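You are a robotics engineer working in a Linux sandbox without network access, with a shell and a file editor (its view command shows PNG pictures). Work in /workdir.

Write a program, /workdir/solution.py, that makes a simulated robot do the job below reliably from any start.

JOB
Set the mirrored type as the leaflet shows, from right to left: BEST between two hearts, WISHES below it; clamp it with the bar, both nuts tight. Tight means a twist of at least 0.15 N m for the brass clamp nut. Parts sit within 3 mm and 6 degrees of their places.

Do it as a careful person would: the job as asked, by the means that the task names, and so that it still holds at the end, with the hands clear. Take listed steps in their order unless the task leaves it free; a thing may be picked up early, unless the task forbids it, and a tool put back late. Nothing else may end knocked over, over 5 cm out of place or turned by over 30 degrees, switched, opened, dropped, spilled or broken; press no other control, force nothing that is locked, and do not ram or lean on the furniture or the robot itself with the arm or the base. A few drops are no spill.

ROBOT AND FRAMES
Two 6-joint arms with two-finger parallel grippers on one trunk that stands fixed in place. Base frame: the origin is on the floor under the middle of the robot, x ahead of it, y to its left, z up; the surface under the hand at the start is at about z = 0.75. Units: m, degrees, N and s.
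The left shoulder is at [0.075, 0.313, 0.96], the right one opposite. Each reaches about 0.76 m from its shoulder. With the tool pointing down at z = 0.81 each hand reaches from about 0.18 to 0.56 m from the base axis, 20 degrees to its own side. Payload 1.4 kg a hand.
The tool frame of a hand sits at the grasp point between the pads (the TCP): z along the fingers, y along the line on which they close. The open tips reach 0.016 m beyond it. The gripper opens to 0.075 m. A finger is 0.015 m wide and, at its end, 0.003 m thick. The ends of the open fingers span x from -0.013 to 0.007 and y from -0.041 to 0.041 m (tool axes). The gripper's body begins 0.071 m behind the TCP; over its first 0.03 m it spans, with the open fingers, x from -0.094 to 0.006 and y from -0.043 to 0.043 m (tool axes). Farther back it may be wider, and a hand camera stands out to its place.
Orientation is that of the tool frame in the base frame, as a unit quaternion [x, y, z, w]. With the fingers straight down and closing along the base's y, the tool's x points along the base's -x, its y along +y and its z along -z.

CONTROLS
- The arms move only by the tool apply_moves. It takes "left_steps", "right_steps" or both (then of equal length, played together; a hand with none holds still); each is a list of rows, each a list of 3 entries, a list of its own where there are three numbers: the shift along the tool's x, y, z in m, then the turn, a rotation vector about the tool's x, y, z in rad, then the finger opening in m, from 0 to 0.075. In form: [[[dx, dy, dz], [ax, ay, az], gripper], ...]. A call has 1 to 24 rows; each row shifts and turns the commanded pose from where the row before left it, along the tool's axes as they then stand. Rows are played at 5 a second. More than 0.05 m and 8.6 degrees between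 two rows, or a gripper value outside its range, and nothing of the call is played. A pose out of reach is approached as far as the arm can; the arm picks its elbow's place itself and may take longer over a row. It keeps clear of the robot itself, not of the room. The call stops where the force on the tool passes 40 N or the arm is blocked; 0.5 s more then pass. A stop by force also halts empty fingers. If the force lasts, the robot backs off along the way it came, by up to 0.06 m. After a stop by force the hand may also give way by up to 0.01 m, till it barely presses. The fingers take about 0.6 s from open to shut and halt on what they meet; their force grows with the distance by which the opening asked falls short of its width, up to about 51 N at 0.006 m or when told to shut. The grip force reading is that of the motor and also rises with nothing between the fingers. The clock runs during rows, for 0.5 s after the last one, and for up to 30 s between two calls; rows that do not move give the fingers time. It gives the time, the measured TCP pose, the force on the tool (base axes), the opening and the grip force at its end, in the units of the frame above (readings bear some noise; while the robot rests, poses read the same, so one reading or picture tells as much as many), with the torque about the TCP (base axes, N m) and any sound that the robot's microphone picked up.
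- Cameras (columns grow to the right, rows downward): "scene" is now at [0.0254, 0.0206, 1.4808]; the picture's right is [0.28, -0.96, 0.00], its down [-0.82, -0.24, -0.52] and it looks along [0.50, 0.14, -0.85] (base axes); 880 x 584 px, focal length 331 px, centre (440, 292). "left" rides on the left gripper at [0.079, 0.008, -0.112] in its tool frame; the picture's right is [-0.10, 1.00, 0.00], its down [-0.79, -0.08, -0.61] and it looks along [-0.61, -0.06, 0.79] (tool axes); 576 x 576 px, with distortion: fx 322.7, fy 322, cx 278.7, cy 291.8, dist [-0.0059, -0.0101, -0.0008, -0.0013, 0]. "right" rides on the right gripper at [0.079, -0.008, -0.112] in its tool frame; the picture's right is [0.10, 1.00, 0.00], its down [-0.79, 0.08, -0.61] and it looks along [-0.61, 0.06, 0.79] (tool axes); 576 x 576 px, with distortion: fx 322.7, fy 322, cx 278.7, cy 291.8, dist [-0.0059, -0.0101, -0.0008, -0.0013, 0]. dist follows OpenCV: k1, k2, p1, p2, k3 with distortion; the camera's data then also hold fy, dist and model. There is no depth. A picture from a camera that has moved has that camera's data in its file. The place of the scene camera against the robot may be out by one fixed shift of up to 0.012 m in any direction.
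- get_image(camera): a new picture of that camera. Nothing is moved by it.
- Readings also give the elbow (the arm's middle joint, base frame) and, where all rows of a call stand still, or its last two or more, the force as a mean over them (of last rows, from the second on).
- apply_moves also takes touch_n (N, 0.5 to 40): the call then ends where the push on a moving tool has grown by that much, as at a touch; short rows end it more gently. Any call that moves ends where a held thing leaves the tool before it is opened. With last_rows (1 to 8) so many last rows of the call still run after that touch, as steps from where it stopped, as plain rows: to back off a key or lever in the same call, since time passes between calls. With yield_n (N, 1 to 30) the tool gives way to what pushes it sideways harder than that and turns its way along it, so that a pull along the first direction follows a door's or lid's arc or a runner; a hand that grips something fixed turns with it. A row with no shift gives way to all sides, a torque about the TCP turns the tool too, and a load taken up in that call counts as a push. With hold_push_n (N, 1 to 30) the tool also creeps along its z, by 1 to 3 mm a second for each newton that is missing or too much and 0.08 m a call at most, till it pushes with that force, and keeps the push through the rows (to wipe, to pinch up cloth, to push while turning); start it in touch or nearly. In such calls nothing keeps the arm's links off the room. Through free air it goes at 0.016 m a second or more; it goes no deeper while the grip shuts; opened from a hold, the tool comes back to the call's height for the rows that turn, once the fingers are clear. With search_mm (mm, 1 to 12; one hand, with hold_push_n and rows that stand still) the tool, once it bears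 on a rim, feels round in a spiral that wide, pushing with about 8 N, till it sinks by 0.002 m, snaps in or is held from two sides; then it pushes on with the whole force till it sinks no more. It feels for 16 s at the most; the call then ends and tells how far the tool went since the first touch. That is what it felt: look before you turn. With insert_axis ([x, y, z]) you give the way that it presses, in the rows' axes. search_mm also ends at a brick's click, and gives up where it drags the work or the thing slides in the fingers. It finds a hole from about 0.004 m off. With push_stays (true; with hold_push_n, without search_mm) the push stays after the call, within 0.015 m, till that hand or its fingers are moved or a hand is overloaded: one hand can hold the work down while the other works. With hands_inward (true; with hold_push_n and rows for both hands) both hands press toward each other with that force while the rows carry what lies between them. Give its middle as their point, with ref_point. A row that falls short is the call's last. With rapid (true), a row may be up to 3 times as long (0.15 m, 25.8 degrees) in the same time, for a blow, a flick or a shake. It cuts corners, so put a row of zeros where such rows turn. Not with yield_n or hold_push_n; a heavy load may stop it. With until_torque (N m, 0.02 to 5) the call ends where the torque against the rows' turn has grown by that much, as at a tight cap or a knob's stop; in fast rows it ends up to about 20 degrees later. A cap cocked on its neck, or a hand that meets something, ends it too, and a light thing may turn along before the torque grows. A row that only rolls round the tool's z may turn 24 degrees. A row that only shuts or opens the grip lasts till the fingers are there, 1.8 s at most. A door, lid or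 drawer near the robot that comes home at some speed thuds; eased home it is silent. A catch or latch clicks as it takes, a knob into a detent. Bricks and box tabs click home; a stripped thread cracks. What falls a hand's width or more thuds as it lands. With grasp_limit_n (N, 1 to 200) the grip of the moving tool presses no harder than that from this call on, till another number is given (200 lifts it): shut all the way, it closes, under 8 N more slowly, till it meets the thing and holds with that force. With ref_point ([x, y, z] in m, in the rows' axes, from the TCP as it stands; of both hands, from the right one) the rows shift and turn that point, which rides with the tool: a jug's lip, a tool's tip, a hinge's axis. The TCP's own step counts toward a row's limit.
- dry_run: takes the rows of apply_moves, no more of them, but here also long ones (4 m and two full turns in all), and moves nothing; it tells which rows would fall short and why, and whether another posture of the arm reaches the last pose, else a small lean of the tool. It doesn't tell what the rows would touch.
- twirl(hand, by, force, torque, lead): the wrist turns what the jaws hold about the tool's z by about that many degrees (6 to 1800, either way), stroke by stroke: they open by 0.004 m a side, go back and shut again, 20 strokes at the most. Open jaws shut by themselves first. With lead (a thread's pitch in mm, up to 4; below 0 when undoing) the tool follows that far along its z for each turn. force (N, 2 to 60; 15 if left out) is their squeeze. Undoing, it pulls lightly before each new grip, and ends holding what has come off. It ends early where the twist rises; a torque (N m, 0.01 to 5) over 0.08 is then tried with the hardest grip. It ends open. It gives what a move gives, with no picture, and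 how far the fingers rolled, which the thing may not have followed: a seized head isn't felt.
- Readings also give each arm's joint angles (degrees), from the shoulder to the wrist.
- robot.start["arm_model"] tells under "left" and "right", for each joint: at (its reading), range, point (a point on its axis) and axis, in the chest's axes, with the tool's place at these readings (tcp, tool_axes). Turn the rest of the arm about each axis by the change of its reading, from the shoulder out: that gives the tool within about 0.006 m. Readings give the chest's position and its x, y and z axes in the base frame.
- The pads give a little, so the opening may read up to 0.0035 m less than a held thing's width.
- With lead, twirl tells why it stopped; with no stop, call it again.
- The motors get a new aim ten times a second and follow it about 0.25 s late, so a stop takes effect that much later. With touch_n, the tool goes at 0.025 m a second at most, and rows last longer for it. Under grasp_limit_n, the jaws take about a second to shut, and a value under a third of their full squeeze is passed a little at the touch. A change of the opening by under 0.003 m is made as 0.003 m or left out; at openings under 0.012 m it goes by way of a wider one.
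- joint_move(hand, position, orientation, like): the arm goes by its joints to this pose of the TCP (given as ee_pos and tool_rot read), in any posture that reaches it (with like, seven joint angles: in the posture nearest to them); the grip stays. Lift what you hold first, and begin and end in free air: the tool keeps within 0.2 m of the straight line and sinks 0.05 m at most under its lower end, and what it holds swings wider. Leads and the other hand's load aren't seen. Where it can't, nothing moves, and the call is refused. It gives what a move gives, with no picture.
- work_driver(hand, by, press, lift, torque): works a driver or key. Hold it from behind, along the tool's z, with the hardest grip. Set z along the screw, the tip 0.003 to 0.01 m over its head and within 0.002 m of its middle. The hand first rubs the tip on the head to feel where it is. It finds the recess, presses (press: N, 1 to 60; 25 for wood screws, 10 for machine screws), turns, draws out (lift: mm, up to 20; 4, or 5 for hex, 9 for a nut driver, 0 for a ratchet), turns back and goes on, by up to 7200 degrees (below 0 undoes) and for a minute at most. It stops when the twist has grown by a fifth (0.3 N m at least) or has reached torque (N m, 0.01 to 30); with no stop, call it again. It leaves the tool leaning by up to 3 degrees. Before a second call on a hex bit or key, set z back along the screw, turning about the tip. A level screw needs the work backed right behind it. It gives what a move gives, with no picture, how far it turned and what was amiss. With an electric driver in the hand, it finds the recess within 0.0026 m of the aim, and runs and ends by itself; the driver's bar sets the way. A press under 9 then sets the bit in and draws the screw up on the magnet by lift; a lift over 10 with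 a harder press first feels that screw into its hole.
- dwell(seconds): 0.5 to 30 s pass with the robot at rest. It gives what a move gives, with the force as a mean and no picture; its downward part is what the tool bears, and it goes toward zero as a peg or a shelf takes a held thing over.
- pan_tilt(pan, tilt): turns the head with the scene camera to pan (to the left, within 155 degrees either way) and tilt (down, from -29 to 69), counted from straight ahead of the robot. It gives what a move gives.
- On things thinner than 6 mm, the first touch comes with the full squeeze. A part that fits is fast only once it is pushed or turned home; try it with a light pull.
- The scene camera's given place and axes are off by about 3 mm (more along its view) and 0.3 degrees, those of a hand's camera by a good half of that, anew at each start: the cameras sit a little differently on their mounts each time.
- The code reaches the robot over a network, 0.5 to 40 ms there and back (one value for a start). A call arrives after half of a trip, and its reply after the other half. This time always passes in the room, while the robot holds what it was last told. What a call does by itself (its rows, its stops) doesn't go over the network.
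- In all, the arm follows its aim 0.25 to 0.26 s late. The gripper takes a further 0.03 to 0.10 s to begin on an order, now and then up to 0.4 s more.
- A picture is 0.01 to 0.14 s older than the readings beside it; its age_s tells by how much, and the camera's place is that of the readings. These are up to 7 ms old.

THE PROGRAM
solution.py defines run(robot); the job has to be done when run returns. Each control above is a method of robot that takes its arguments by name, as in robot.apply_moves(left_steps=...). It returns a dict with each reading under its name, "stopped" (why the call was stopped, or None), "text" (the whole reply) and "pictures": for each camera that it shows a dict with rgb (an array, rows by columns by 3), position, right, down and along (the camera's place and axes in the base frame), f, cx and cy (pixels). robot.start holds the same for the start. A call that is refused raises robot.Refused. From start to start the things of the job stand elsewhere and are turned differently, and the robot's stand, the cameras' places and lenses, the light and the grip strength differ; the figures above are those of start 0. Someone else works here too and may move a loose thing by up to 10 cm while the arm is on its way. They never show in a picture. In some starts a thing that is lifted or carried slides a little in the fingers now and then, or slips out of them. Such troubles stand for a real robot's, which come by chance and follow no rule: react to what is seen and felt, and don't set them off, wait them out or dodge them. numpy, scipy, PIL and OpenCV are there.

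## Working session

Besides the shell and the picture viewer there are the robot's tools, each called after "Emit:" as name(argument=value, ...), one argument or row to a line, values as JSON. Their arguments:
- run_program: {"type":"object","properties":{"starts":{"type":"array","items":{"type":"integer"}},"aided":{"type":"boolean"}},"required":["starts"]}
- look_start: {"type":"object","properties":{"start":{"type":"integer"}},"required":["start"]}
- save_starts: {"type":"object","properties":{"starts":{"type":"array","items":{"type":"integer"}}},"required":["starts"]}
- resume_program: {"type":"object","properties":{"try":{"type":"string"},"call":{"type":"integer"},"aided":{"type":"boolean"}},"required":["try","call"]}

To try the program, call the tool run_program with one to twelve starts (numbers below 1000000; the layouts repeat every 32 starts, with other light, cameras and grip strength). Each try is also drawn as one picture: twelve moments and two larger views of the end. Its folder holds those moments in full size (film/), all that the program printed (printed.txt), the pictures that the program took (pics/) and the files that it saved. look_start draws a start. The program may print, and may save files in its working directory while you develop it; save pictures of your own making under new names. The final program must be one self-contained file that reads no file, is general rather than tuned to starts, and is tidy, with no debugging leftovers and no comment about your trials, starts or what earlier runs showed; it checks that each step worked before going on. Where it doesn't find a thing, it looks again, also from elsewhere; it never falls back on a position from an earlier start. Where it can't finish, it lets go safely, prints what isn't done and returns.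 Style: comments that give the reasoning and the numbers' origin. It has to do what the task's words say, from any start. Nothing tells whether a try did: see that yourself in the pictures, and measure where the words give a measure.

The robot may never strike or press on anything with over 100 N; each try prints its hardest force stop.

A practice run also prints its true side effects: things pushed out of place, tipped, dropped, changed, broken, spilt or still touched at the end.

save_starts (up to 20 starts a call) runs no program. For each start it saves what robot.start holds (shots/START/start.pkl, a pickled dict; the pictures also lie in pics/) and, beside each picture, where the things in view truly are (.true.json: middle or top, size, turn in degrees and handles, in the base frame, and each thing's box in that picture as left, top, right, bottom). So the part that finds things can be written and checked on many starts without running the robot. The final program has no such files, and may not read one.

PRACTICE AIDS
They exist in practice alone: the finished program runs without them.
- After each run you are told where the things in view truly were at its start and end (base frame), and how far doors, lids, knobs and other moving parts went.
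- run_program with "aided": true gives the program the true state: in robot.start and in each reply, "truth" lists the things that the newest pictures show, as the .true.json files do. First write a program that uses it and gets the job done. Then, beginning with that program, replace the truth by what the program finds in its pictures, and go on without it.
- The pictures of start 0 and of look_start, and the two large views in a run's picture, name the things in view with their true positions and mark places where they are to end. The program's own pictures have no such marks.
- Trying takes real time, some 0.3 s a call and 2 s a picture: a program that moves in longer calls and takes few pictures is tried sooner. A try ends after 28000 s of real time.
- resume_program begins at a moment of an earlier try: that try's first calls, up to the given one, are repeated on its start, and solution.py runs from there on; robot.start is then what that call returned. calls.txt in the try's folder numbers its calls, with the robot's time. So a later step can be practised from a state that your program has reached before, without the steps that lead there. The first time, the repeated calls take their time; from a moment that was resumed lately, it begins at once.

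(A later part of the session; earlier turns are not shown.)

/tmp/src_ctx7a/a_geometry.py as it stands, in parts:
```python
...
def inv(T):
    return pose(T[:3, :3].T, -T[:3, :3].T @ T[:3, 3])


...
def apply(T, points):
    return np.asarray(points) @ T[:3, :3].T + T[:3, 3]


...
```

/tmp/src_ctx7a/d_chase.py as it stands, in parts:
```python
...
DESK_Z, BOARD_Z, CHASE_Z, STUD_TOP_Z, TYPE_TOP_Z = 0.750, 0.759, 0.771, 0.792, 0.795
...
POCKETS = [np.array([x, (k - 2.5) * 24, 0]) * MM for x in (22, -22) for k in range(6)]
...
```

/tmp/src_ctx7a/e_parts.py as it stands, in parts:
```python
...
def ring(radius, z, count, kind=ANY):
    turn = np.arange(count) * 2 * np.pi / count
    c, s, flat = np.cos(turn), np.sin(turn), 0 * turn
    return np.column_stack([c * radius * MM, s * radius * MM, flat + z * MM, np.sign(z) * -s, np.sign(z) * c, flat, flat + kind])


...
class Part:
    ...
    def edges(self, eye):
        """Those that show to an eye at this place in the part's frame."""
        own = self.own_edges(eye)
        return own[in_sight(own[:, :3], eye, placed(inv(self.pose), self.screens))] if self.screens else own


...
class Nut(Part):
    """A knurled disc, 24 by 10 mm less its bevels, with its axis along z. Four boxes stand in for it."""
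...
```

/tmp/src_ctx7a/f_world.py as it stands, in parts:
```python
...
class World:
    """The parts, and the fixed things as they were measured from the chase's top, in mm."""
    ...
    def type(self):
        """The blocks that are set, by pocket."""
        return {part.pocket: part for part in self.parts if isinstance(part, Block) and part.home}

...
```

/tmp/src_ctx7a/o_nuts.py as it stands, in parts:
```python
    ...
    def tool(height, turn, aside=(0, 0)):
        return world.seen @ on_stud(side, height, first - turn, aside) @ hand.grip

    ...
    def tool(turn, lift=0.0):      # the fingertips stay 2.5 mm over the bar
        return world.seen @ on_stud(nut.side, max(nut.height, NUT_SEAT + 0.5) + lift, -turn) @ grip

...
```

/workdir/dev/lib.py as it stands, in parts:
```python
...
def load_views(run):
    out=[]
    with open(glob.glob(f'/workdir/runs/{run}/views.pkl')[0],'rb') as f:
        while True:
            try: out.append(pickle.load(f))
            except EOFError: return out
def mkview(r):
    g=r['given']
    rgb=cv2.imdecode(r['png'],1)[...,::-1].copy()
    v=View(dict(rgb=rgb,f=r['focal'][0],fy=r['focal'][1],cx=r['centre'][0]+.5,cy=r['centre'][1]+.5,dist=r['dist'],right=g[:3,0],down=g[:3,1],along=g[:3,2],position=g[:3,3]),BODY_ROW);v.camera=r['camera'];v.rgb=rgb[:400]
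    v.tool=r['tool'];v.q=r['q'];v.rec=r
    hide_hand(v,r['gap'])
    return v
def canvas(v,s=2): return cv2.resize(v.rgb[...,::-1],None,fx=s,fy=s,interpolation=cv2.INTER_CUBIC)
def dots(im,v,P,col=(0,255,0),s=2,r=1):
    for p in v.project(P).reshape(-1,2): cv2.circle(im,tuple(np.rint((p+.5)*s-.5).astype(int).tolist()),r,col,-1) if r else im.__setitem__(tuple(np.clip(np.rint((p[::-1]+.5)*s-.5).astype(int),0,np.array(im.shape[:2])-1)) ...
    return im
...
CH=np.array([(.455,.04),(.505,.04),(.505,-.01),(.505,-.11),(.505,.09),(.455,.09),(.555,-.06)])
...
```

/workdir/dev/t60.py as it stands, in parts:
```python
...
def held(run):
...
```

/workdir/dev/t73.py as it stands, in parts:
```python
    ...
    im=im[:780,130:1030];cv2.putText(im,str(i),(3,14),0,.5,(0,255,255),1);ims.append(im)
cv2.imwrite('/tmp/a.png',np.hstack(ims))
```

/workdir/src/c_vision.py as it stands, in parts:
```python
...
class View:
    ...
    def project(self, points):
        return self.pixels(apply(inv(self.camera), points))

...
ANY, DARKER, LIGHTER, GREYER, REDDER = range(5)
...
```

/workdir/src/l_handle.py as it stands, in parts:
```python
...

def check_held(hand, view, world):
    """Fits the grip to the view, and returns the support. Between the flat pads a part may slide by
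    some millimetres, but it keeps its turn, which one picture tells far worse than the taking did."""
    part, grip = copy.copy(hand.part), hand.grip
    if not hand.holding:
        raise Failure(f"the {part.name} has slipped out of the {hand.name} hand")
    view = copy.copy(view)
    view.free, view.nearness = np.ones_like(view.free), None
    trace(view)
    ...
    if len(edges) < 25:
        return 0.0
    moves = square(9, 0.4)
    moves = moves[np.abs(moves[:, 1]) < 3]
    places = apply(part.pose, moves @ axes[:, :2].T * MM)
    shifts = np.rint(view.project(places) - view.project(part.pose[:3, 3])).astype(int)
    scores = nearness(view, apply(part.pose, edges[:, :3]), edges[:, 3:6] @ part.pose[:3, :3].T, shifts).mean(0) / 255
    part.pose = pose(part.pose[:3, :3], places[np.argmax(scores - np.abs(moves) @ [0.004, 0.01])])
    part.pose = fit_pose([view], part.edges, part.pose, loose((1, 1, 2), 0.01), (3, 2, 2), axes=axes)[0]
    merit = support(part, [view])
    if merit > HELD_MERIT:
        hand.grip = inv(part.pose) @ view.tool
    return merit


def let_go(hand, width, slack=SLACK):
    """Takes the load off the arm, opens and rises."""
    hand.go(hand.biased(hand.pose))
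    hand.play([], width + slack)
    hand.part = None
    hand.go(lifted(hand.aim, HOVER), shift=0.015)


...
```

```bash
cd /workdir && for s in 2 11 14 10 12 8; do echo "== $s"; sed -n '/## bar/,$p' runs/028_start$s/dev.txt | awk '/## bar/{print} /land|level|press |bar check|FAIL/{print} /## nut/{exit}' | cut -c1-150 | head -16; done
```

```text
== 2
## bar left cost 1.62 at [97. 92.  0.] up [ 0. -0.  1.] z [ 0.34 -0.   -0.94] w 19.2 home t=805
   land [-1.47 -1.06 12.86] [-2.23  1.13 43.54] [-8.16  0.42 -0.23] 0.0187 [([-1, 2, 29], 8, -90.0)]
   level [-1.58 -2.34  4.19] [-1.84 -2.15 13.29] [-2.42  0.54 -0.08] 0.0187 [([0, 1, 15], 5, -90.0)]
   press [-0.64 -1.13  3.91] [-0.8  -1.11  6.76] [-0.76  0.2  -0.04] 0.0187 [([0, 1, 13], 4, -90.0)]
   bar check 0.75 [  -1.79  108.35    4.35   -1.14 -107.64    3.08] [([-1, 0, 6], 0, -90.0)]
== 11
## bar right cost 3.12 at [ 97. -93.  -0.] up [-0.  0.  1.] z [ 0.5   0.07 -0.86] w 19.2 home t=799
   land [-2.64  0.78 12.77] [-1.94 -1.25 42.34] [-7.87 -0.7  -0.14] 0.0189 [([-2, -1, 30], 9, -90.0)]
   level [-2.12  3.21  7.16] [-1.79  2.85 19.66] [-3.32 -1.13 -0.06] 0.0186 [([0, 0, 24], 8, -90.0)]
   press [-3.33  2.14  3.62] [-2.23  2.03 10.3 ] [-1.77 -1.06 -0.28] 0.0186 [([0, -1, 23], 9, -91.0)]
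   bar check 0.78 [  -0.09  109.71    3.23   -3.42 -106.27    3.63] [([-1, 1, 6], 0, -90.0)]
== 14
## bar right cost 4.38 at [ 98. -91.   0.] up [-0.  0.  1.] z [ 0.5   0.14 -0.86] w 19.2 home t=747
   land [ 1.51  0.41 22.42] [ 1.4  -2.09 55.18] [-8.72  0.39  0.  ] 0.0192 [([2, -1, 43], 10, -90.0)]
   land [-0.86 -1.82 12.78] [-0.82 -3.49 39.55] [-7.12 -0.14 -0.  ] 0.0192 [([-1, 0, 30], 9, -90.0)]
   level [-1.2  -1.25  2.78] [-1.43 -1.29  6.66] [-1.03 -0.52  0.07] 0.0192 [([-1, 1, 10], 4, -90.0)]
   press [-1.06 -1.5   2.64] [-1.16 -1.5   2.07] [ 0.15 -0.37  0.02] 0.0192 [([-1, 1, 8], 4, -90.0)]
   bar check 0.70 [   0.13  109.07    2.66   -2.72 -106.9     4.11] [([-1, 1, 6], 0, -90.0)]
== 10
## bar left cost 4.39 at [98. 93.  0.] up [ 0. -0.  1.] z [ 0.34 -0.14 -0.93] w 19.2 home t=1261
   land [ 1.83  0.24 17.23] [ 0.99  2.34 47.23] [-7.98 -0.62 -0.18] 0.0197 [([-2, 3, 42], 16, -90.0)]
   level [ 2.37 -0.93  8.06] [ 1.48 -0.82 15.  ] [-1.84 -0.86 -0.22] 0.0197 [([-1, 1, 22], 13, -90.0)]
   press [ 2.23 -0.59  7.84] [ 1.09 -0.57 11.04] [-0.85 -0.73 -0.3 ] 0.0197 [([0, 1, 20], 13, -90.0)]
   land [-0.06  0.08 16.66] [-0.23  2.09 46.06] [-7.82 -0.09 -0.04] 0.0197 [([-2, 3, 41], 15, -90.0)]
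   level [ 2.17 -0.53  6.35] [ 1.99 -0.46 11.82] [-1.45 -0.57 -0.04] 0.0197 [([0, 1, 19], 12, -90.0)]
   press [2.28 0.31 6.11] [0.88 0.32 7.55] [-0.38 -0.41 -0.37] 0.0197 [([0, 1, 17], 12, -90.0)]
   bar check 0.77 [  -0.95  108.65    2.38   -0.39 -107.34    0.2 ] [([-1, 1, 6], 0, -90.0)]
== 12
## bar left cost 1.62 at [98. 93.  0.] up [ 0. -0.  1.] z [ 0.34 -0.   -0.94] w 19.2 home t=804
   land [-1.11 -1.33 23.03] [-1.83  1.08 55.16] [-8.55  0.22 -0.21] 0.0186 [([-1, 4, 40], 9, -90.0)]
   land [ 0.97 -0.29 22.72] [ 1.49  1.89 53.34] [-8.15 -0.01  0.14] 0.0186 [([0, 4, 40], 8, -90.0)]
   land [-1.74 -1.33 11.59] [-1.39  0.64 40.68] [-7.74  0.57  0.05] 0.0186 [([-2, 2, 25], 8, -90.0)]
   level [-2.26 -3.1   6.14] [-2.37 -2.74 18.56] [-3.29  0.59 -0.05] 0.0186 [([-2, 2, 21], 8, -90.0)]
   press [-2.11 -2.81  5.87] [-2.14 -2.69 13.2 ] [-1.94  0.76 -0.02] 0.0186 [([-1, 2, 21], 8, -90.0)]
   bar check 0.72 [   0.44  109.16    1.17   -2.81 -106.74    7.08] [([-2, 0, 6], 0, -90.0)]
== 8
## bar right cost 3.54 at [ 98. -94.   0.] up [-0.  0.  1.] z [ 0.5   0.07 -0.86] w 19.2 home t=702
   FAIL: the bar isn't where it should be
## bar right cost 3.53 at [ 97. -93.   0.] up [-0.  0.  1.] z [ 0.5   0.07 -0.86] w 19.2 home t=743
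   land [-1.07  0.05 17.99] [-1.15 -1.96 47.4 ] [-7.82  0.16  0.01] 0.019 [([1, -2, 39], 8, -90.0)]
   level [ 2.09  2.81 18.33] [ 1.97  2.42 31.34] [-3.45  0.52  0.02] 0.019 [([4, 1, 33], 4, -90.0)]
   press [ 2.22  2.67 18.36] [ 1.15  2.48 27.23] [-2.36  0.86  0.26] 0.019 [([4, 1, 31], 3, -90.0)]
   land [-0.62 -1.22 16.43] [ 0.27 -3.29 46.22] [-7.93 -0.27 -0.22] 0.019 [([0, -1, 37], 8, -90.0)]
   level [-2.24  0.26 -0.59] [-2.81  0.23  3.2 ] [-1.   -0.26  0.15] 0.019 [([-1, 1, 7], 2, -90.0)]
   press [-2.49 -0.71 -0.76] [-2.46 -0.71 -0.15] [-0.16  0.06 -0.01] 0.019 [([-1, 1, 6], 2, -90.0)]
   bar check 0.81 [  -1.3   108.99    6.25   -2.64 -106.99    4.1 ] [([-2, 1, 6], 0, -90.0)]
```

```bash
cd /workdir && for s in 2 5 8 10 11 12 13 14 24; do echo "== $s"; sed -n '/## bar/,$p' runs/028_start$s/dev.txt | awk '/## nut/{f=1} f&&/## nut|took|land |forth|FAIL/{print}' | cut -c1-175 | sed 's/\] 0.02[0-9]* \[[^]]*\]/]/' | head -24; done
```

```text
== 2
## nut right cost 3.15 at [ -37. -228.   -9.] up [0.   0.13 0.99] z [-0.3   0.   -0.95] w 24.0 home t=850
   took 0.72 [-1.18 -0.49 -0.49] 0.2 0.0226
   land [-0.34 -0.   24.09] [-0. -0.  1.] 14.9 0.0224 [-0.03, 0.01, 0.03] [([1, -112, 27], 8, 35.0), ([-77, -162, -9], 90, 90.0)] None
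   forth [ 2.18  1.78 23.75] [-0.01 -0.    1.  ] -134.6 0.0224 [-0.01, -0.03, 0.07] [([1, -102, 27], 7, -114.0), ([-77, -162, -9], 90, 90.0)] None
   land [-0.46  0.7  23.71] [0. 0. 1.] 15.2 0.0224 [0.03, -0.03, 0.0] [([2, -113, 27], 7, 35.0), ([-77, -162, -9], 90, 90.0)] None
   forth [-3.41  2.24 23.65] [ 0.01 -0.    1.  ] -134.0 0.0224 [0.07, 0.03, 0.01] [([-6, -101, 27], 7, -114.0), ([-77, -162, -9], 90, 90.0)] None
   land [ 0.81  0.08 22.62] [0. 0. 1.] 14.9 0.0224 [-0.02, -0.02, 0.03] [([4, -113, 27], 7, 35.0), ([-77, -162, -9], 90, 90.0)] None
   forth [ 1.32  0.32 22.6 ] [-0.  0.  1.] -134.8 0.0223 [0.01, -0.05, 0.01] [([0, -103, 26], 6, -115.0), ([-77, -162, -9], 90, 90.0)] None
   land [-3.07  0.41 23.37] [0. 0. 1.] 15.2 0.0223 [0.04, 0.0, 0.01] [([-1, -113, 27], 6, 34.0), ([-77, -162, -9], 90, 90.0)] None
   forth [-4.95  3.78 23.07] [ 0.01 -0.    1.  ] -134.2 0.0223 [0.0, 0.0, 0.07] [([-6, -101, 27], 7, -115.0), ([-77, -162, -9], 90, 90.0)] None
   land [ 0.05  2.39 23.77] [-0. -0.  1.] 14.9 0.0221 [0.0, 0.03, 0.09] [([2, -111, 27], 7, 30.0), ([-77, -162, -9], 90, 90.0)] None
   forth [ 2.93  2.67 23.36] [-0.01  0.    1.  ] -134.7 0.0221 [0.0, 0.03, 0.01] [([2, -103, 26], 6, -119.0), ([-77, -162, -9], 90, 90.0)] None
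   land [-1.28 -2.16 22.85] [0.01 0.   1.  ] 14.9 0.0221 [0.03, -0.06, 0.01] [([1, -114, 27], 7, 30.0), ([-77, -162, -9], 90, 90.0)] None
   forth [-6.14 -0.13 22.9 ] [ 0.02 -0.    1.  ] -134.4 0.0221 [0.04, 0.02, 0.06] [([-8, -104, 27], 8, -119.0), ([-77, -162, -9], 90, 90.0)] None
   FAIL: the nut didn't go onto its stud
## nut right cost 2.67 at [-149.   -3.  -16.] up [ 0. -0.  1.] z [-0.17 -0.   -0.98] w 24.0 home t=1003
   took 0.78 [-1.32 -0.62  0.67] 0.1 0.0226
   land [-1.13 -0.01 25.05] [ 0.01 -0.    1.  ] 149.9 0.0226 [0.0, 0.05, -0.03] [([0, -111, 26], 0, 160.0), ([-77, -162, -9], 90, 90.0)] None
   forth [-1.28 -0.94 19.41] [0.01 0.   1.  ] 0.6 0.0226 [0.21, -0.18, 0.07] [([-1, -107, 21], 0, 10.0), ([-77, -162, -9], 90, 90.0)] None
## nut left cost 3.23 at [ -79. -161.  -12.] up [ 0.  1. -0.] z [-0.77  0.   -0.64] w 24.0 ('stop', array([-180.,   60.]), array([ 0.  ,  0.34, -0.94])) t=1173
   took 0.56 [-2.66  0.47 -3.04] 0.2 0.0228
## nut left cost 2.12 at [-181.   57.  -16.] up [ 0.  0. -1.] z [-0.  0. -1.] w 24.0 home t=1199
   took 0.70 [-3.52  0.96 -1.33] 0.4 0.0226
   land [ 0.13  0.16 21.24] [-0. -0.  1.] 120.3 0.0224 [0.07, 0.04, 0.04] [([-1, -107, 15], 0, -66.0), ([-1, 109, 21], 0, 141.0)] None
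== 5
## nut right cost 2.42 at [  99. -345.  -15.] up [ 0. -0.  1.] z [-0.  0. -1.] w 24.0 home t=1410
   took 0.77 [-1.38 -0.84 -1.55] 0.1 0.0227
   land [ 0.72  0.59 27.12] [-0. -0.  1.] 165.0 0.0227 [-0.01, 0.05, 0.0] [([-1, -104, 26], 0, -18.0), ([47, -259, -7], 0, 53.0)] None
   forth [-2.24 -3.05 21.95] [0.01 0.01 1.  ] 15.3 0.0227 [0.0, -0.06, 0.04] [([-3, -104, 20], 0, -168.0), ([47, -259, -7], 0, 53.0)] None
   FAIL: the right hand was stopped: stopped in row 7 (right hand): the held thing left the tool; the commanded pose is now the measured one
## nut right cost 3.47 at [  48. -264.   -9.] up [0.   0.11 0.99] z [-0.11  0.   -0.99] w 24.0 ('stop', array([-120., -120.]), array([0., 0., 1.])) t=1636
   took 0.78 [ 0.07 -0.83  0.89] 0.3 0.0221
## nut left cost 2.20 at [-122. -124.  -16.] up [0. 0. 1.] z [-0.  0. -1.] w 24.0 home t=1655
   took 0.77 [ 1.91  0.93 -0.43] 0.0 0.0224
   land [ 0.81 -0.62 24.84] [-0.  0.  1.] 14.9 0.0224 [-0.02, -0.01, 0.02] [([-3, -104, 15], 0, 130.0), ([-4, 110, 26], 0, 173.0)] None
   forth [-0.52 -1.19 20.01] [0.01 0.   1.  ] -134.9 0.0224 [0.03, 0.16, 0.06] [([-3, -104, 15], 0, 130.0), ([-5, 112, 21], 0, 23.0)] None
== 8
## nut right cost 2.60 at [-154. -178.  -16.] up [0. 0. 1.] z [-0.17  0.   -0.98] w 24.0 home t=787
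   took 0.78 [-1.94 -0.83  0.17] 0.0 0.022
   land [ 0.13  0.36 25.12] [-0. -0.  1.] 179.9 0.022 [-0.04, -0.02, 0.01] [([-1, -110, 26], 1, 179.0), ([69, -309, -7], 0, 134.0)] None
   forth [ 0.4   1.08 25.25] [-0.01  0.    1.  ] 30.6 0.022 [-0.03, -0.03, 0.06] [([0, -106, 26], 1, 30.0), ([69, -308, -7], 0, 134.0)] None
   land [-0.71  1.74 25.67] [ 0. -0.  1.] -179.8 0.022 [0.01, 0.01, 0.03] [([-1, -110, 26], 0, 180.0), ([69, -308, -7], 0, 134.0)] None
   forth [-0.05 -0.71 21.15] [0.   0.01 1.  ] 30.6 0.022 [0.1, -0.03, 0.04] [([-1, -107, 20], 0, 30.0), ([69, -308, -7], 0, 134.0)] None
   FAIL: the nut isn't where it should be
## nut right cost 2.97 at [  68. -311.   -7.] up [ 0. -0.  1.] z [-0.17 -0.   -0.98] w 24.0 home t=954
   took 0.81 [-0.14 -0.77  1.8 ] 0.1 0.022
   land [-0.32 -0.02 26.39] [ 0. -0.  1.] 105.0 0.022 [0.04, 0.08, 0.03] [([-1, -107, 18], 0, 0.0), ([0, -112, 28], 1, -121.0)] None
   forth [-6.79  3.05 26.51] [ 0.02 -0.    1.  ] -44.3 0.022 [0.06, -0.01, 0.05] [([-1, -107, 18], 0, 0.0), ([-9, -102, 28], 2, 90.0)] None
   land [ 0.34  0.35 27.79] [-0. -0.  1.] 105.0 0.022 [0.03, 0.03, 0.02] [([-1, -107, 18], 0, 0.0), ([0, -111, 28], 1, -121.0)] None
   forth [-7.59  2.27 27.96] [ 0.02 -0.    1.  ] -44.1 0.022 [0.03, -0.05, 0.03] [([-1, -107, 18], 0, -2.0), ([-10, -102, 28], 2, 91.0)] None
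   land [ 1.76  1.27 27.21] [-0. -0.  1.] 105.2 0.022 [-0.04, 0.06, 0.03] [([-1, -107, 18], 0, -2.0), ([1, -110, 28], 1, -120.0)] None
   forth [-6.66  2.51 27.19] [ 0.03 -0.01  1.  ] -44.2 0.022 [0.06, -0.02, 0.04] [([-1, -107, 18], 0, -11.0), ([-8, -103, 28], 2, 90.0)] None
   land [-1.14  0.31 28.13] [-0.01 -0.    1.  ] 105.1 0.022 [-0.03, 0.01, 0.0] [([-1, -107, 18], 0, -11.0), ([-1, -110, 28], 1, -120.0)] None
   forth [-9.42  2.91 27.43] [ 0.02 -0.    1.  ] -44.1 0.022 [0.09, 0.02, 0.05] [([-1, -107, 18], 0, -12.0), ([-10, -103, 28], 1, 91.0)] None
   land [-0.65  0.89 27.13] [0.   0.01 1.  ] 104.9 0.022 [-0.02, 0.03, 0.02] [([-1, -107, 18], 0, -12.0), ([-1, -110, 28], 0, -121.0)] None
   forth [-7.22  5.1  27.49] [ 0.03 -0.01  1.  ] -44.2 0.022 [0.04, -0.03, 0.06] [([-1, -107, 18], 0, -18.0), ([-9, -99, 28], 1, 91.0)] None
   land [-1.33 -0.55 27.26] [ 0.01 -0.    1.  ] 105.0 0.022 [0.01, 0.09, -0.02] [([-1, -107, 18], 0, -18.0), ([-2, -111, 28], 0, -120.0)] None
   forth [-4.22  2.09 27.33] [ 0.01 -0.01  1.  ] -44.3 0.022 [0.06, -0.03, 0.03] [([-1, -107, 18], 0, -26.0), ([-5, -104, 28], 1, 90.0)] None
   FAIL: the nut didn't go onto its stud
## nut right cost 2.65 at [-153.   -3.  -16.] up [ 0. -0.  1.] z [-0.17 -0.   -0.98] w 24.0 home t=1111
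   took 0.81 [-1.41 -0.82  0.37] 0.1 0.0225
== 10
## nut right cost 3.52 at [-121. -198.  -16.] up [0. 0. 1.] z [-0.34  0.   -0.94] w 24.0 home t=1312
   took 0.77 [-0.59  0.43  2.73] 0.1 0.0223
   land [-0.79  0.19 20.24] [ 0. -0.  1.] 135.3 0.0223 [0.03, 0.0, 0.0] [([-1, -107, 21], 0, -92.0), ([-205, -167, -16], 0, 93.0)] None
   forth [ 0.38 -0.4  19.67] [-0.01  0.    1.  ] 45.1 0.0223 [-0.04, 0.02, 0.08] [([-1, -107, 20], 0, 179.0), ([-205, -167, -16], 0, 93.0)] None
## nut left cost 3.16 at [-207. -169.  -18.] up [ 0. -0.  1.] z [-0.17  0.   -0.98] w 24.0 home t=1495
   took 0.76 [ 1.86 -0.89 -1.72] 0.0 0.0227
   land [-0.54  0.73 24.54] [0. 0. 1.] 150.3 0.0227 [0.02, -0.03, 0.03] [([-1, -108, 15], 0, 142.0), ([-3, 106, 26], 1, -116.0)] None
   forth [ 2.53  1.63 24.78] [-0.01 -0.    1.  ] 0.5 0.0227 [-0.01, -0.03, 0.02] [([-1, -108, 15], 0, 142.0), ([4, 112, 26], 0, 94.0)] None
   land [-0.14  0.49 24.58] [ 0. -0.  1.] 150.1 0.0227 [0.04, -0.01, -0.03] [([-1, -108, 15], 0, 142.0), ([-2, 107, 26], 0, -116.0)] None
   forth [-0.76 -0.39 19.78] [0.01 0.01 1.  ] 0.5 0.0227 [0.08, 0.02, 0.08] [([-1, -108, 15], 0, 142.0), ([0, 108, 21], 0, 95.0)] None
   land [ 1.92  1.13 19.48] [-0. -0.  1.] 150.4 0.0227 [-0.08, -0.13, 0.02] [([-1, -108, 15], 0, 142.0), ([0, 108, 21], 0, -115.0)] None
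   forth [-1.62 -1.71 19.03] [0.01 0.01 1.  ] 0.8 0.0227 [0.03, 0.12, 0.05] [([-1, -108, 15], 0, 142.0), ([0, 108, 20], 0, 96.0)] None
== 11
## nut right cost 2.38 at [  37. -270.   -6.] up [ 0. -0.  1.] z [-0.17  0.   -0.98] w 24.0 home t=840
   took 0.80 [-0.81 -0.87  0.99] 0.1 0.0228
   land [ 0.28  0.66 24.72] [-0. -0.  1.] -164.9 0.0228 [0.0, -0.01, -0.01] [([-186, -165, -16], 0, -123.0), ([-1, -110, 26], 0, -103.0)] None
   forth [ 2.04 -0.98 25.38] [-0.01  0.    1.  ] 45.2 0.0228 [-0.07, 0.05, -0.03] [([-186, -165, -16], 0, -123.0), ([-1, -105, 26], 1, 107.0)] None
   land [-0.47  1.04 25.72] [-0. -0.  1.] -164.9 0.0228 [-0.08, 0.03, -0.02] [([-186, -165, -16], 0, -123.0), ([-2, -110, 26], 0, -103.0)] None
   forth [ 0.51 -1.33 20.57] [-0. -0.  1.] 45.3 0.0228 [0.03, -0.1, 0.11] [([-186, -165, -16], 0, -123.0), ([-1, -107, 21], 0, 108.0)] None
   FAIL: the right hand was stopped: stopped in row 11 (right hand): the force on the tool passed its limit at 40 N (the readings are from after the stop); the commanded pose 
## nut left cost 2.97 at [-188. -166.  -15.] up [-0.  0.  1.] z [-0.34  0.   -0.94] w 24.0 home t=1080
   took 0.77 [-3.06  0.47  0.53] 0.4 0.0228
   land [-0.36  1.21 25.51] [-0. -0.  1.] 135.0 0.0228 [0.07, 0.05, 0.03] [([-4, 106, 26], 1, 12.0), ([-1, -107, 15], 0, 5.0)] None
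   forth [ 2.62  2.46 25.65] [-0.01 -0.01  1.  ] -14.4 0.0228 [0.01, 0.04, 0.08] [([1, 113, 26], 0, -138.0), ([-1, -107, 15], 0, 5.0)] None
   land [ 1.22  2.2  24.38] [-0. -0.  1.] 135.4 0.0228 [0.02, -0.08, 0.05] [([-2, 106, 26], 1, 12.0), ([-1, -107, 15], 0, 5.0)] None
   forth [ 0.16  0.34 24.5 ] [-0.01 -0.01  1.  ] -14.5 0.0228 [0.02, -0.06, 0.02] [([1, 111, 26], 1, -138.0), ([-1, -107, 15], 0, 5.0)] None
   land [ 2.22  0.77 24.58] [ 0. -0.  1.] 135.0 0.0228 [0.0, 0.05, 0.03] [([0, 106, 26], 0, 12.0), ([-1, -107, 15], 0, 5.0)] None
   forth [-1.74 -1.94 19.55] [ 0.   -0.01  1.  ] -15.2 0.0228 [-0.03, -0.21, 0.06] [([-1, 109, 21], 0, -139.0), ([-1, -107, 15], 0, 5.0)] None
== 12
## nut right cost 2.14 at [ -28. -322.   -5.] up [0.   0.13 0.99] z [-0.05  0.03 -1.  ] w 24.0 home t=854
   took 0.81 [-1.64  0.28  1.57] 0.5 0.0224
   land [ 0.31 -0.1  26.18] [ 0. -0.  1.] 179.7 0.0224 [0.0, -0.04, -0.01] [([1, -108, 26], 0, -128.0), ([-19, -196, -7], 0, -75.0)] None
   forth [ 0.93 -2.6  21.2 ] [-0.    0.01  1.  ] 30.5 0.0224 [-0.03, -0.06, 0.06] [([-1, -107, 20], 0, 84.0), ([-19, -196, -7], 0, -75.0)] None
## nut right cost 3.10 at [ -19. -198.   -8.] up [ 0. -0.  1.] z [ 0.  0. -1.] w 24.0 ('stop', array([-150.,    0.]), array([0., 0., 1.])) t=1022
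   took 0.78 [-0.81  0.24 -1.26] 0.1 0.0221
## nut left cost 2.16 at [-149.   -1.  -16.] up [0. 0. 1.] z [ 0.  0. -1.] w 24.0 home t=1041
   took 0.74 [1.77 0.46 0.56] 0.2 0.0227
   land [ 0.14  0.18 19.59] [ 0. -0.  1.] 120.2 0.0227 [0.08, 0.0, 0.03] [([-1, -107, 15], 0, 26.0), ([-1, 109, 21], 0, 31.0)] None
   forth [-0.34 -1.63 19.51] [0.01 0.01 1.  ] -30.1 0.0227 [0.16, 0.35, 0.07] [([-1, -107, 15], 0, 26.0), ([-1, 109, 20], 0, -119.0)] None
== 13
## nut right cost 2.20 at [  68. -327.   -6.] up [ 0. -0.  1.] z [ 0.  0. -1.] w 24.0 home t=671
   took 0.78 [-1.92 -0.56 -1.12] 0.1 0.0223
   land [-0.06  0.75 23.19] [ 0. -0.  1.] -0.0 0.0223 [-0.01, 0.04, -0.01] [([-71, -326, -10], 45, 159.0), ([0, -110, 26], 0, 99.0)] None
   forth [-2.39  3.76 23.21] [ 0.01 -0.    1.  ] -149.4 0.0223 [0.02, 0.04, 0.04] [([-71, -326, -10], 45, 159.0), ([-3, -103, 26], 0, -50.0)] None
   land [-1.3  -0.17 22.45] [0.01 0.   1.  ] 0.3 0.0223 [0.01, -0.02, -0.03] [([-71, -326, -10], 45, 159.0), ([-1, -112, 26], 1, 100.0)] None
   forth [-2.98  1.79 22.83] [ 0.01 -0.    1.  ] -149.2 0.0223 [-0.01, 0.05, 0.06] [([-71, -326, -10], 45, 159.0), ([-5, -103, 26], 0, -49.0)] None
   land [ 1.88  0.45 21.53] [ 0. -0.  1.] 0.2 0.0223 [0.05, -0.01, 0.0] [([-71, -326, -10], 45, 159.0), ([2, -112, 26], 1, 100.0)] None
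   forth [-5.46  2.52 21.98] [ 0.03 -0.    1.  ] -149.0 0.0223 [-0.03, -0.08, 0.04] [([-71, -326, -10], 45, 159.0), ([-8, -104, 26], 1, -49.0)] None
   land [-2.67  0.49 22.1 ] [ 0. -0.  1.] 0.2 0.0223 [-0.03, 0.01, 0.0] [([-71, -326, -10], 45, 159.0), ([-2, -112, 26], 1, 100.0)] None
   forth [-3.89  2.33 22.34] [ 0.01 -0.    1.  ] -149.5 0.0223 [-0.08, 0.04, 0.06] [([-71, -326, -10], 45, 159.0), ([-5, -102, 26], 1, -49.0)] None
   land [-0.71  3.47 17.28] [ 0.01 -0.    1.  ] 0.0 0.0223 [-0.04, 0.21, -0.03] [([-71, -326, -10], 44, 159.0), ([-1, -107, 21], 0, 101.0)] None
   forth [-1.21 -0.81 16.38] [0.01 0.03 1.  ] -149.6 0.0223 [0.07, -0.04, 0.08] [([-71, -326, -10], 44, 159.0), ([-1, -107, 20], 0, -47.0)] None
## nut right cost 2.98 at [ -71. -327.   -9.] up [0.   0.75 0.66] z [-0.15  0.   -0.99] w 24.0 ('stop', array([-120., -120.]), array([0.  , 0.34, 0.94])) t=888
   took 0.76 [-0.44 -0.33  2.68] 0.2 0.0223
## nut left cost 2.12 at [-119. -119.  -16.] up [ 0. -0.  1.] z [ 0. -0. -1.] w 24.0 home t=906
   took 0.77 [ 0.88  0.51 -2.97] 0.3 0.0227
   land [ 0.02  2.37 19.79] [ 0. -0.  1.] 30.1 0.0227 [-0.05, -0.24, -0.04] [([-1, 109, 21], 0, -73.0), ([-1, -107, 15], 0, -34.0)] None
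   forth [-0.41 -1.57 19.57] [0.01 0.01 1.  ] -119.6 0.0227 [-0.01, -0.32, 0.06] [([-1, 109, 20], 0, 138.0), ([-1, -107, 15], 0, -34.0)] None
== 14
## nut right cost 2.87 at [ -23. -221.   -8.] up [ 0. -0.  1.] z [-0.17 -0.   -0.98] w 24.0 home t=795
   took 0.81 [-1.82 -0.05 -0.12] 0.1 0.0227
   land [ 0.58 -0.07 25.49] [-0. -0.  1.] 164.9 0.0227 [0.0, -0.05, 0.02] [([93, -293, -7], 0, 44.0), ([1, -108, 26], 1, -62.0)] None
   forth [-0.45 -1.32 19.99] [-0.    0.02  1.  ] 31.0 0.0227 [-0.07, 0.14, 0.07] [([93, -293, -7], 0, 44.0), ([-1, -107, 20], 0, 164.0)] None
## nut right cost 3.49 at [  93. -294.   -6.] up [0. 0. 1.] z [-0.34  0.   -0.94] w 24.0 ('stop', array([-150.,    0.]), array([-0.17, -0.04,  0.98])) t=973
   FAIL: the right hand was stopped: stopped in row 3 (right hand): the held thing left the tool; the commanded pose is now the measured one
## nut right cost 3.50 at [  89. -294.   -6.] up [0.   0.12 0.99] z [ 0.    0.12 -0.99] w 24.0 ('stop', array([-180.,  -60.]), array([0., 0., 1.])) t=995
## nut right cost 3.46 at [  89. -295.   -6.] up [0. 0. 1.] z [ 0.34  0.   -0.94] w 24.0 ('stop', array([-150.,    0.]), array([ 0.17, -0.04,  0.98])) t=999
   took 0.74 [ 0.55 -0.16 -2.59] 0.1 0.0227
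## nut left cost 2.67 at [-148.    0.  -16.] up [ 0. -0.  1.] z [-0.17  0.   -0.98] w 24.0 home t=1018
   took 0.71 [-2.38  1.13  0.53] 0.1 0.0227
   land [ 0.34  1.2  19.63] [-0.   -0.01  1.  ] 135.1 0.0227 [-0.15, -0.16, 0.0] [([0, 109, 21], 0, -69.0), ([0, -107, 15], 0, 89.0)] None
   forth [ 0.65 -2.1  19.21] [-0.    0.01  1.  ] -14.5 0.0227 [0.05, 0.27, 0.07] [([0, 109, 20], 0, 142.0), ([0, -107, 15], 0, 89.0)] None
== 24
## nut right cost 2.45 at [ -92. -166.  -15.] up [0. 0. 1.] z [-0.17  0.   -0.98] w 24.0 home t=824
   took 0.75 [-1.71 -1.79  1.18] 0.1 0.0221
   land [-0.78  0.3  24.66] [0. 0. 1.] 150.1 0.0221 [0.08, -0.03, -0.01] [([-2, -109, 26], 0, 89.0), ([-9, -346, -16], 0, -87.0)] None
   forth [ 0.23  0.87 24.67] [-0.01  0.    1.  ] 15.5 0.0221 [0.03, -0.02, 0.04] [([0, -104, 26], 1, -45.0), ([-9, -346, -16], 0, -87.0)] None
   land [-1.6   0.78 26.43] [-0. -0.  1.] 150.2 0.0221 [0.01, -0.02, -0.02] [([-3, -109, 26], 0, 90.0), ([-9, -346, -16], 0, -87.0)] None
   forth [-1.87  0.58 20.84] [-0.    0.01  1.  ] 15.8 0.0221 [-0.04, 0.03, 0.09] [([-1, -107, 21], 0, -45.0), ([-9, -346, -16], 0, -87.0)] None
## nut right cost 3.28 at [ -10. -347.  -15.] up [-0.    0.17  0.99] z [ 0.    0.17 -0.99] w 24.0 ('stop', array([-120., -120.]), array([0., 0., 1.])) t=1011
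   FAIL: the nut isn't where it should be
## nut right cost 3.21 at [ -33. -342.  -16.] up [0.   0.13 0.99] z [ 0.1   0.1  -0.99] w 24.0 ('stop', array([-120., -120.]), array([0., 0., 1.])) t=1036
   FAIL: the nut isn't where it should be
## nut right cost 2.89 at [ -19. -344.  -13.] up [-0.    0.26  0.97] z [-0.08  0.07 -0.99] w 24.0 ('stop', array([-180.,  -60.]), array([0.04, 0.17, 0.98])) t=1059
   FAIL: the nut isn't where it should be
## nut right cost 3.08 at [ -41. -350.  -15.] up [0.   0.12 0.99] z [ 0.1   0.06 -0.99] w 24.0 ('stop', array([-120., -210.]), array([0., 0., 1.])) t=1081
   took 0.68 [-0.72 -1.98 -1.47] 0.1 0.0226
## nut left cost 2.16 at [-119. -212.  -16.] up [0. 0. 1.] z [-0.  0. -1.] w 24.0 home t=1106
   took 0.78 [-0.09 -0.15  1.19] 0.1 0.0226
   land [-0.32 -0.1  24.68] [ 0. -0.  1.] -0.2 0.0226 [0.13, 0.03, 0.02] [([0, -107, 15], 0, -106.0), ([-1, 107, 26], 1, 134.0)] None
   forth [ 1.04  1.37 25.1 ] [ 0. -0.  1.] -149.8 0.0226 [-0.01, 0.1, 0.05] [([0, -107, 15], 0, -106.0), ([3, 114, 26], 1, -15.0)] None
   land [-0.36 -0.03 25.16] [0. 0. 1.] 0.2 0.0226 [0.06, 0.02, -0.01] [([0, -107, 15], 0, -106.0), ([-1, 107, 26], 1, 134.0)] None
   forth [-0.85  1.97 25.46] [-0.   -0.01  1.  ] -149.2 0.0226 [-0.02, 0.07, 0.06] [([0, -107, 15], 0, -106.0), ([2, 115, 26], 0, -15.0)] None
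   land [ 2.46  0.02 24.78] [ 0. -0.  1.] 0.0 0.0226 [0.0, 0.05, -0.04] [([0, -107, 15], 0, -106.0), ([3, 108, 26], 1, 134.0)] None
   forth [-3.2   0.49 25.03] [ 0.02 -0.    1.  ] -149.8 0.0226 [-0.04, 0.06, 0.02] [([0, -107, 15], 0, -106.0), ([0, 112, 26], 2, -16.0)] None
   land [-2.21 -0.11 24.82] [0. 0. 1.] 0.3 0.0226 [0.03, -0.03, 0.0] [([0, -107, 15], 0, -106.0), ([-3, 108, 26], 1, 134.0)] None
   forth [-0.83  2.52 25.13] [-0. -0.  1.] -149.2 0.0226 [-0.05, 0.09, 0.05] [([0, -107, 15], 0, -106.0), ([1, 116, 26], 0, -15.0)] None
```

```bash
cd /workdir/dev && cat > t74.py <<'E'
from t60 import *
rows=[];keep=[]
for s in (2,5,8,10,11,12,13,14,24):
    run='028_start%d'%s;R=load_views(run)
    last=None
    for h in held(run):
        if h['kind']!='Nut' or h['t'] is None or h['r']['tag']!='nut' or h['g']==last: continue
        last=h['g']
        r=h['r'];v=mkview(r);nx=R[h['i']+1];S=nx['seen']
        # true chase from set blocks
        ts=[np.array(t['centre']) for rr in R[h['i']-3:h['i']+3] for t in rr['truth'] or [] if 'block' in t['name'] and 'centre' in t and t['tilt']<4 and abs(t['centre'][2]-.7805)<.003]
        c0=np.append(CH[np.argmin(np.linalg.norm(CH-S[:2,3],axis=1))],CHASE_Z)
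        d=[min((p-c0-P for P in POCKETS),key=lambda e:np.linalg.norm(e[:2])) for p in ts];d=[e for e in d if np.linalg.norm(e[:2])<.006]
        c=c0+np.append(np.mean(d,0)[:2],0)
        p=apply(S,np.array(h['t']['centre'])-c)
        hand=type('H',(),{})();hand.part=Nut(None);hand.grip=r['grip'];hand.holding=True;hand.width=r['width'];hand.name='x'
        W=World(S);m=check_held(hand,v,W)
        e=(p-(v.tool@inv(hand.grip))[:3,3])@v.tool[:3,:3]*1000
        first=[x for x in held(run) if x['g']==h['g']][0]
        e0=(p-(v.tool@inv(first['r']['grip']))[:3,3])@v.tool[:3,:3]*1000
        print(s,h['i'],r['hand'][0],'%.2f'%m,'fit err',e,'as reached err',e0,'nut in tool',apply(inv(v.tool),p)*1000,len(d))
        rows.append([*e,*e0]);keep.append((r,hand.grip,p,first['r']['grip']))
rows=np.array(rows);print(rows.mean(0),rows.std(0));pickle.dump(keep,open('/tmp/nutheld.pkl','wb'))
ims=[]
for r,g,p,g0 in keep[:10]:
    v=mkview(r);s=5;im=canvas(v,s);T=v.tool@inv(g);n=Nut(T);E=n.edges(apply(inv(T),v.camera[:3,3]));dots(im,v,apply(T,E[:,:3]),(0,255,0),s,1)
    c=v.project(T[:3,3])*s;x,y=int(c[0]),int(c[1]);ims.append(im[y-190:y+190,x-190:x+190])
cv2.imwrite('/tmp/a.png',np.vstack([np.hstack(ims[:5]),np.hstack(ims[5:])]))
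E
python3 t74.py
```

```text
2 166 r 0.66 fit err [ 3.59 -0.43 -4.33] as reached err [ 2.47 -0.96 -4.08] nut in tool [ 5.28 -0.96 13.79] 72
2 188 r 0.73 fit err [ 2.81  0.19 -1.64] as reached err [ 0.97 -0.4  -1.77] nut in tool [ 4.46 -0.4  15.08] 72
2 198 l 0.68 fit err [0.   0.02 0.9 ] as reached err [-0.85  1.01 -0.58] nut in tool [-2.81  1.01 15.25] 72
5 302 r 0.70 fit err [-1.92 -0.9   2.74] as reached err [-2.82 -1.94  2.2 ] nut in tool [-2.87 -1.94 16.25] 52
5 325 l 0.70 fit err [ 1.35  0.79 -0.37] as reached err [ 3.86  1.87 -0.26] nut in tool [ 3.39  1.87 14.95] 51
8 158 r 0.72 fit err [ 1.74  0.54 -0.53] as reached err [ 0.15 -0.32 -0.66] nut in tool [ 0.09 -0.32 15.26] 72
8 181 r 0.71 fit err [ 2.87 -0.47 -2.94] as reached err [ 4.16 -1.28 -3.2 ] nut in tool [ 3.27 -1.28 14.01] 72
8 203 r 0.73 fit err [ 2.38 -0.27 -1.24] as reached err [ 1.47 -1.07 -0.43] nut in tool [ 1.04 -1.07 15.  ] 72
8 225 r 0.73 fit err [ 2.96 -0.13 -1.76] as reached err [ 3.72 -0.97 -0.84] nut in tool [ 3.2  -0.97 15.56] 72
8 247 r 0.72 fit err [ 1.54 -0.61 -0.65] as reached err [ 1.17 -1.42  0.03] nut in tool [ 1.09 -1.42 14.64] 72
8 268 r 0.73 fit err [-0.15 -6.76 -0.95] as reached err [-3.88 -6.88 -6.76] nut in tool [-0.96 -6.88  7.41] 36
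10 247 r 0.72 fit err [ 1.52 -0.88 -0.16] as reached err [ 1.13 -0.37  2.63] nut in tool [ 3.64 -0.37 19.16] 72
10 254 l 0.81 fit err [ 1.83  0.26 -1.21] as reached err [ 2.31 -0.74 -2.5 ] nut in tool [ 6.8  -0.74 14.9 ] 72
11 165 r 0.69 fit err [1.05 0.7  0.19] as reached err [ 0.57 -0.28 -0.19] nut in tool [ 0.5  -0.28 16.65] 72
11 184 l 0.72 fit err [ 4.41  0.57 -1.64] as reached err [ 3.07  0.87 -0.12] nut in tool [ 4.14  0.87 15.14] 72
12 175 r 0.71 fit err [ 1.16 -0.7   0.08] as reached err [-1.15 -0.38  1.  ] nut in tool [-0.42 -0.38 15.64] 72
12 185 l 0.73 fit err [ 1.18  0.67 -0.93] as reached err [ 1.29  1.14 -1.53] nut in tool [ 3.    1.14 15.7 ] 72
13 134 r 0.65 fit err [ 2.96 -0.77 -2.41] as reached err [ 0.03 -1.24 -3.13] nut in tool [ 0.83 -1.24 12.95] 72
13 148 l 0.70 fit err [ 0.67 -0.8  -0.78] as reached err [ 2.49 -0.2  -1.95] nut in tool [ 1.81 -0.2  11.64] 72
14 157 r 0.73 fit err [ 1.89  0.3  -0.69] as reached err [ 0.13  0.22 -0.9 ] nut in tool [ 3.32  0.22 14.6 ] 72
14 174 l 0.74 fit err [ 1.78  0.84 -1.33] as reached err [0.56 1.86 0.22] nut in tool [-0.82  1.86 15.63] 72
24 168 r 0.62 fit err [ 1.3   0.29 -0.77] as reached err [-0.36 -1.55 -0.01] nut in tool [-0.08 -1.55 15.5 ] 72
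24 197 l 0.69 fit err [ 0.59 -0.07  0.16] as reached err [-0.06 -0.24  0.22] nut in tool [ 0.48 -0.24 17.43] 72
[ 1.63 -0.33 -0.88  0.89 -0.58 -0.98] [1.32 1.48 1.34 1.96 1.69 1.99]
```

View /tmp/a.png

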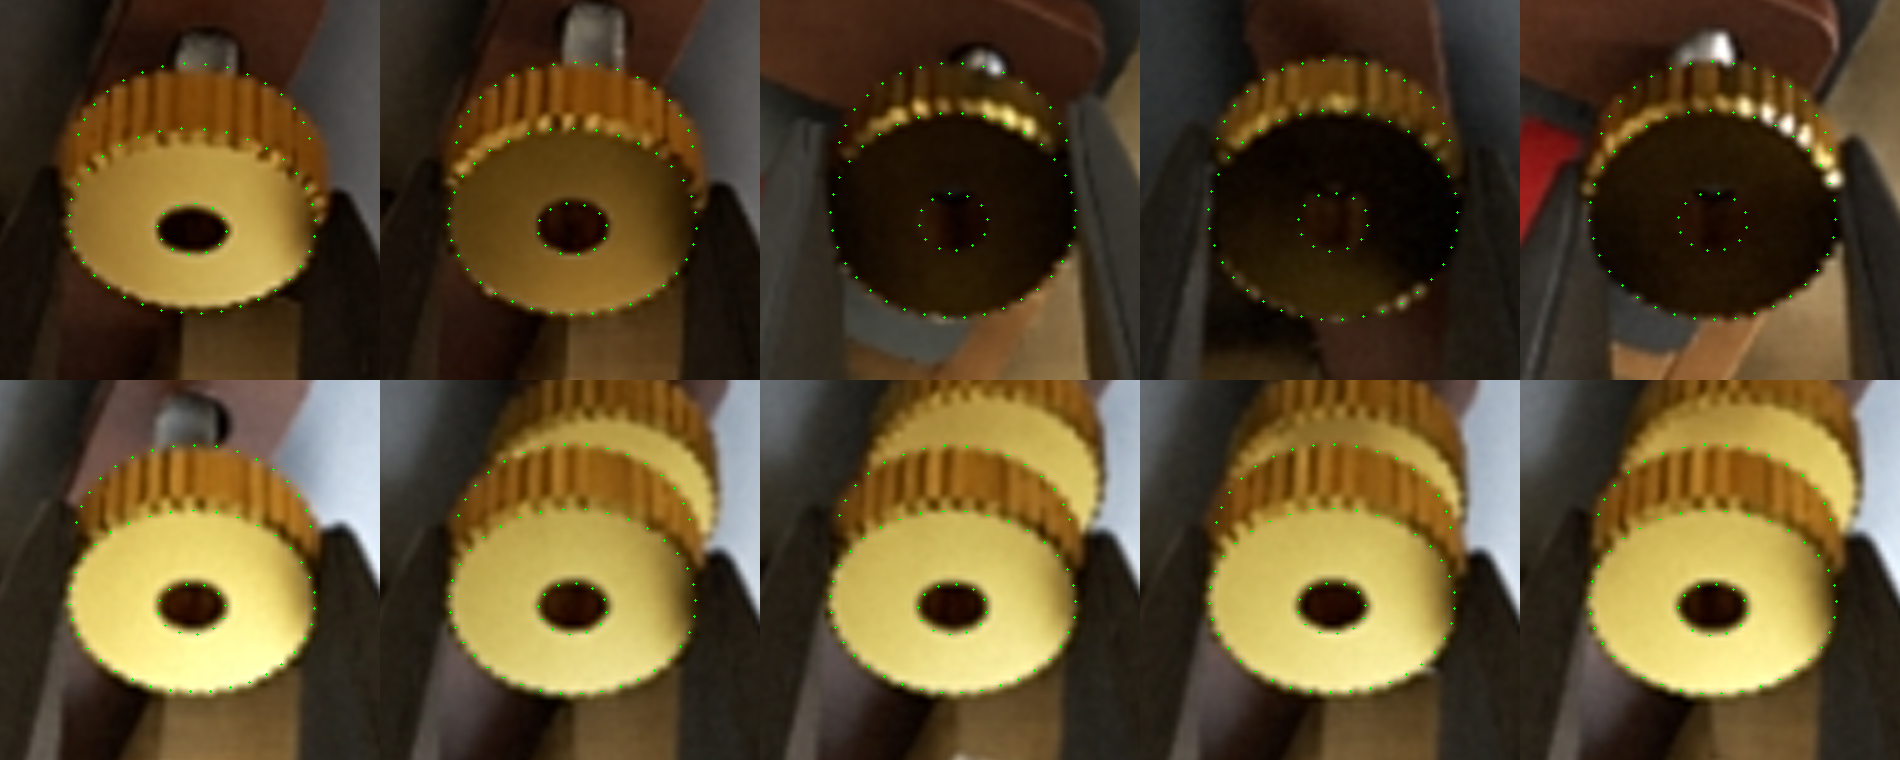

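```bash
cd /workdir/dev && cat > t75.py <<'E'
from lib import *
import inspect
keep=pickle.load(open('/tmp/nutheld.pkl','rb'));keep=[k for i,k in enumerate(keep) if i not in (0,10)]
V=[mkview(k[0]) for k in keep]
src=open('/workdir/src/l_handle.py').read()
a=src.index('def check_held');b=src.index('def let_go')
for rad,z in ((11.1,4.6),(10.9,4.6),(10.9,5),(11.3,4.3),(11.1,4.2),(10.7,4.8)):
  Nut.fine=np.concatenate([ring(rad,zz,36) for zz in (-z,z)]+[ring(3.1,zz,12,DARKER) for zz in (-5,5)])
  for sg in (.01,2,10):
    exec(src[a:b].replace('(1, 1, 2)','(1, 1, %g)'%sg))
    E=[]
    for (r,g,p,g0),v in zip(keep,V):
        hand=type('H',(),{})();hand.part=Nut(None);hand.grip=g0;hand.holding=True;hand.width=r['width'];hand.name='x'
        W=World(r['seen'])
        for _ in range(2): m=check_held(hand,v,W)
        E.append([*((p-(v.tool@inv(hand.grip))[:3,3])@v.tool[:3,:3]*1000),m])
    E=np.array(E);print(rad,z,sg,E.mean(0),E.std(0))
E
python3 t75.py
```

```text
11.1 4.6 0.01 [ 1.39  0.02 -0.34  0.71] [1.22 0.56 1.51 0.04]
11.1 4.6 2 [ 1.46 -0.01 -0.43  0.71] [1.32 0.58 1.32 0.04]
11.1 4.6 10 [ 1.44 -0.01 -0.4   0.71] [1.38 0.58 1.36 0.03]
10.9 4.6 0.01 [ 1.31  0.02 -0.39  0.69] [1.21 0.57 1.53 0.03]
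10.9 4.6 2 [0.46 0.02 1.11 0.71] [1.32 0.55 1.34 0.04]
10.9 4.6 10 [0.25 0.01 1.47 0.71] [1.45 0.55 1.52 0.03]
10.9 5 0.01 [ 1.2   0.   -0.46  0.69] [1.22 0.55 1.5  0.04]
10.9 5 2 [0.49 0.01 0.67 0.69] [1.3  0.56 1.41 0.04]
10.9 5 10 [0.34 0.01 0.9  0.69] [1.37 0.56 1.5  0.04]
11.3 4.3 0.01 [ 1.46 -0.01 -0.29  0.69] [1.23 0.55 1.51 0.04]
11.3 4.3 2 [ 1.8  -0.03 -0.85  0.7 ] [1.43 0.59 1.47 0.04]
11.3 4.3 10 [ 1.77 -0.05 -0.83  0.7 ] [1.69 0.6  1.79 0.04]
11.1 4.2 0.01 [ 1.48  0.05 -0.28  0.69] [1.26 0.54 1.5  0.04]
11.1 4.2 2 [0.94 0.05 0.64 0.7 ] [1.15 0.53 1.21 0.04]
11.1 4.2 10 [0.39 0.   1.46 0.69] [1.63 0.51 1.75 0.04]
10.7 4.8 0.01 [ 1.18 -0.04 -0.47  0.67] [1.2  0.56 1.54 0.04]
10.7 4.8 2 [-0.35  0.02  2.13  0.7 ] [1.02 0.55 0.97 0.04]
10.7 4.8 10 [-0.87  0.03  2.97  0.7 ] [1.11 0.56 1.12 0.04]
```

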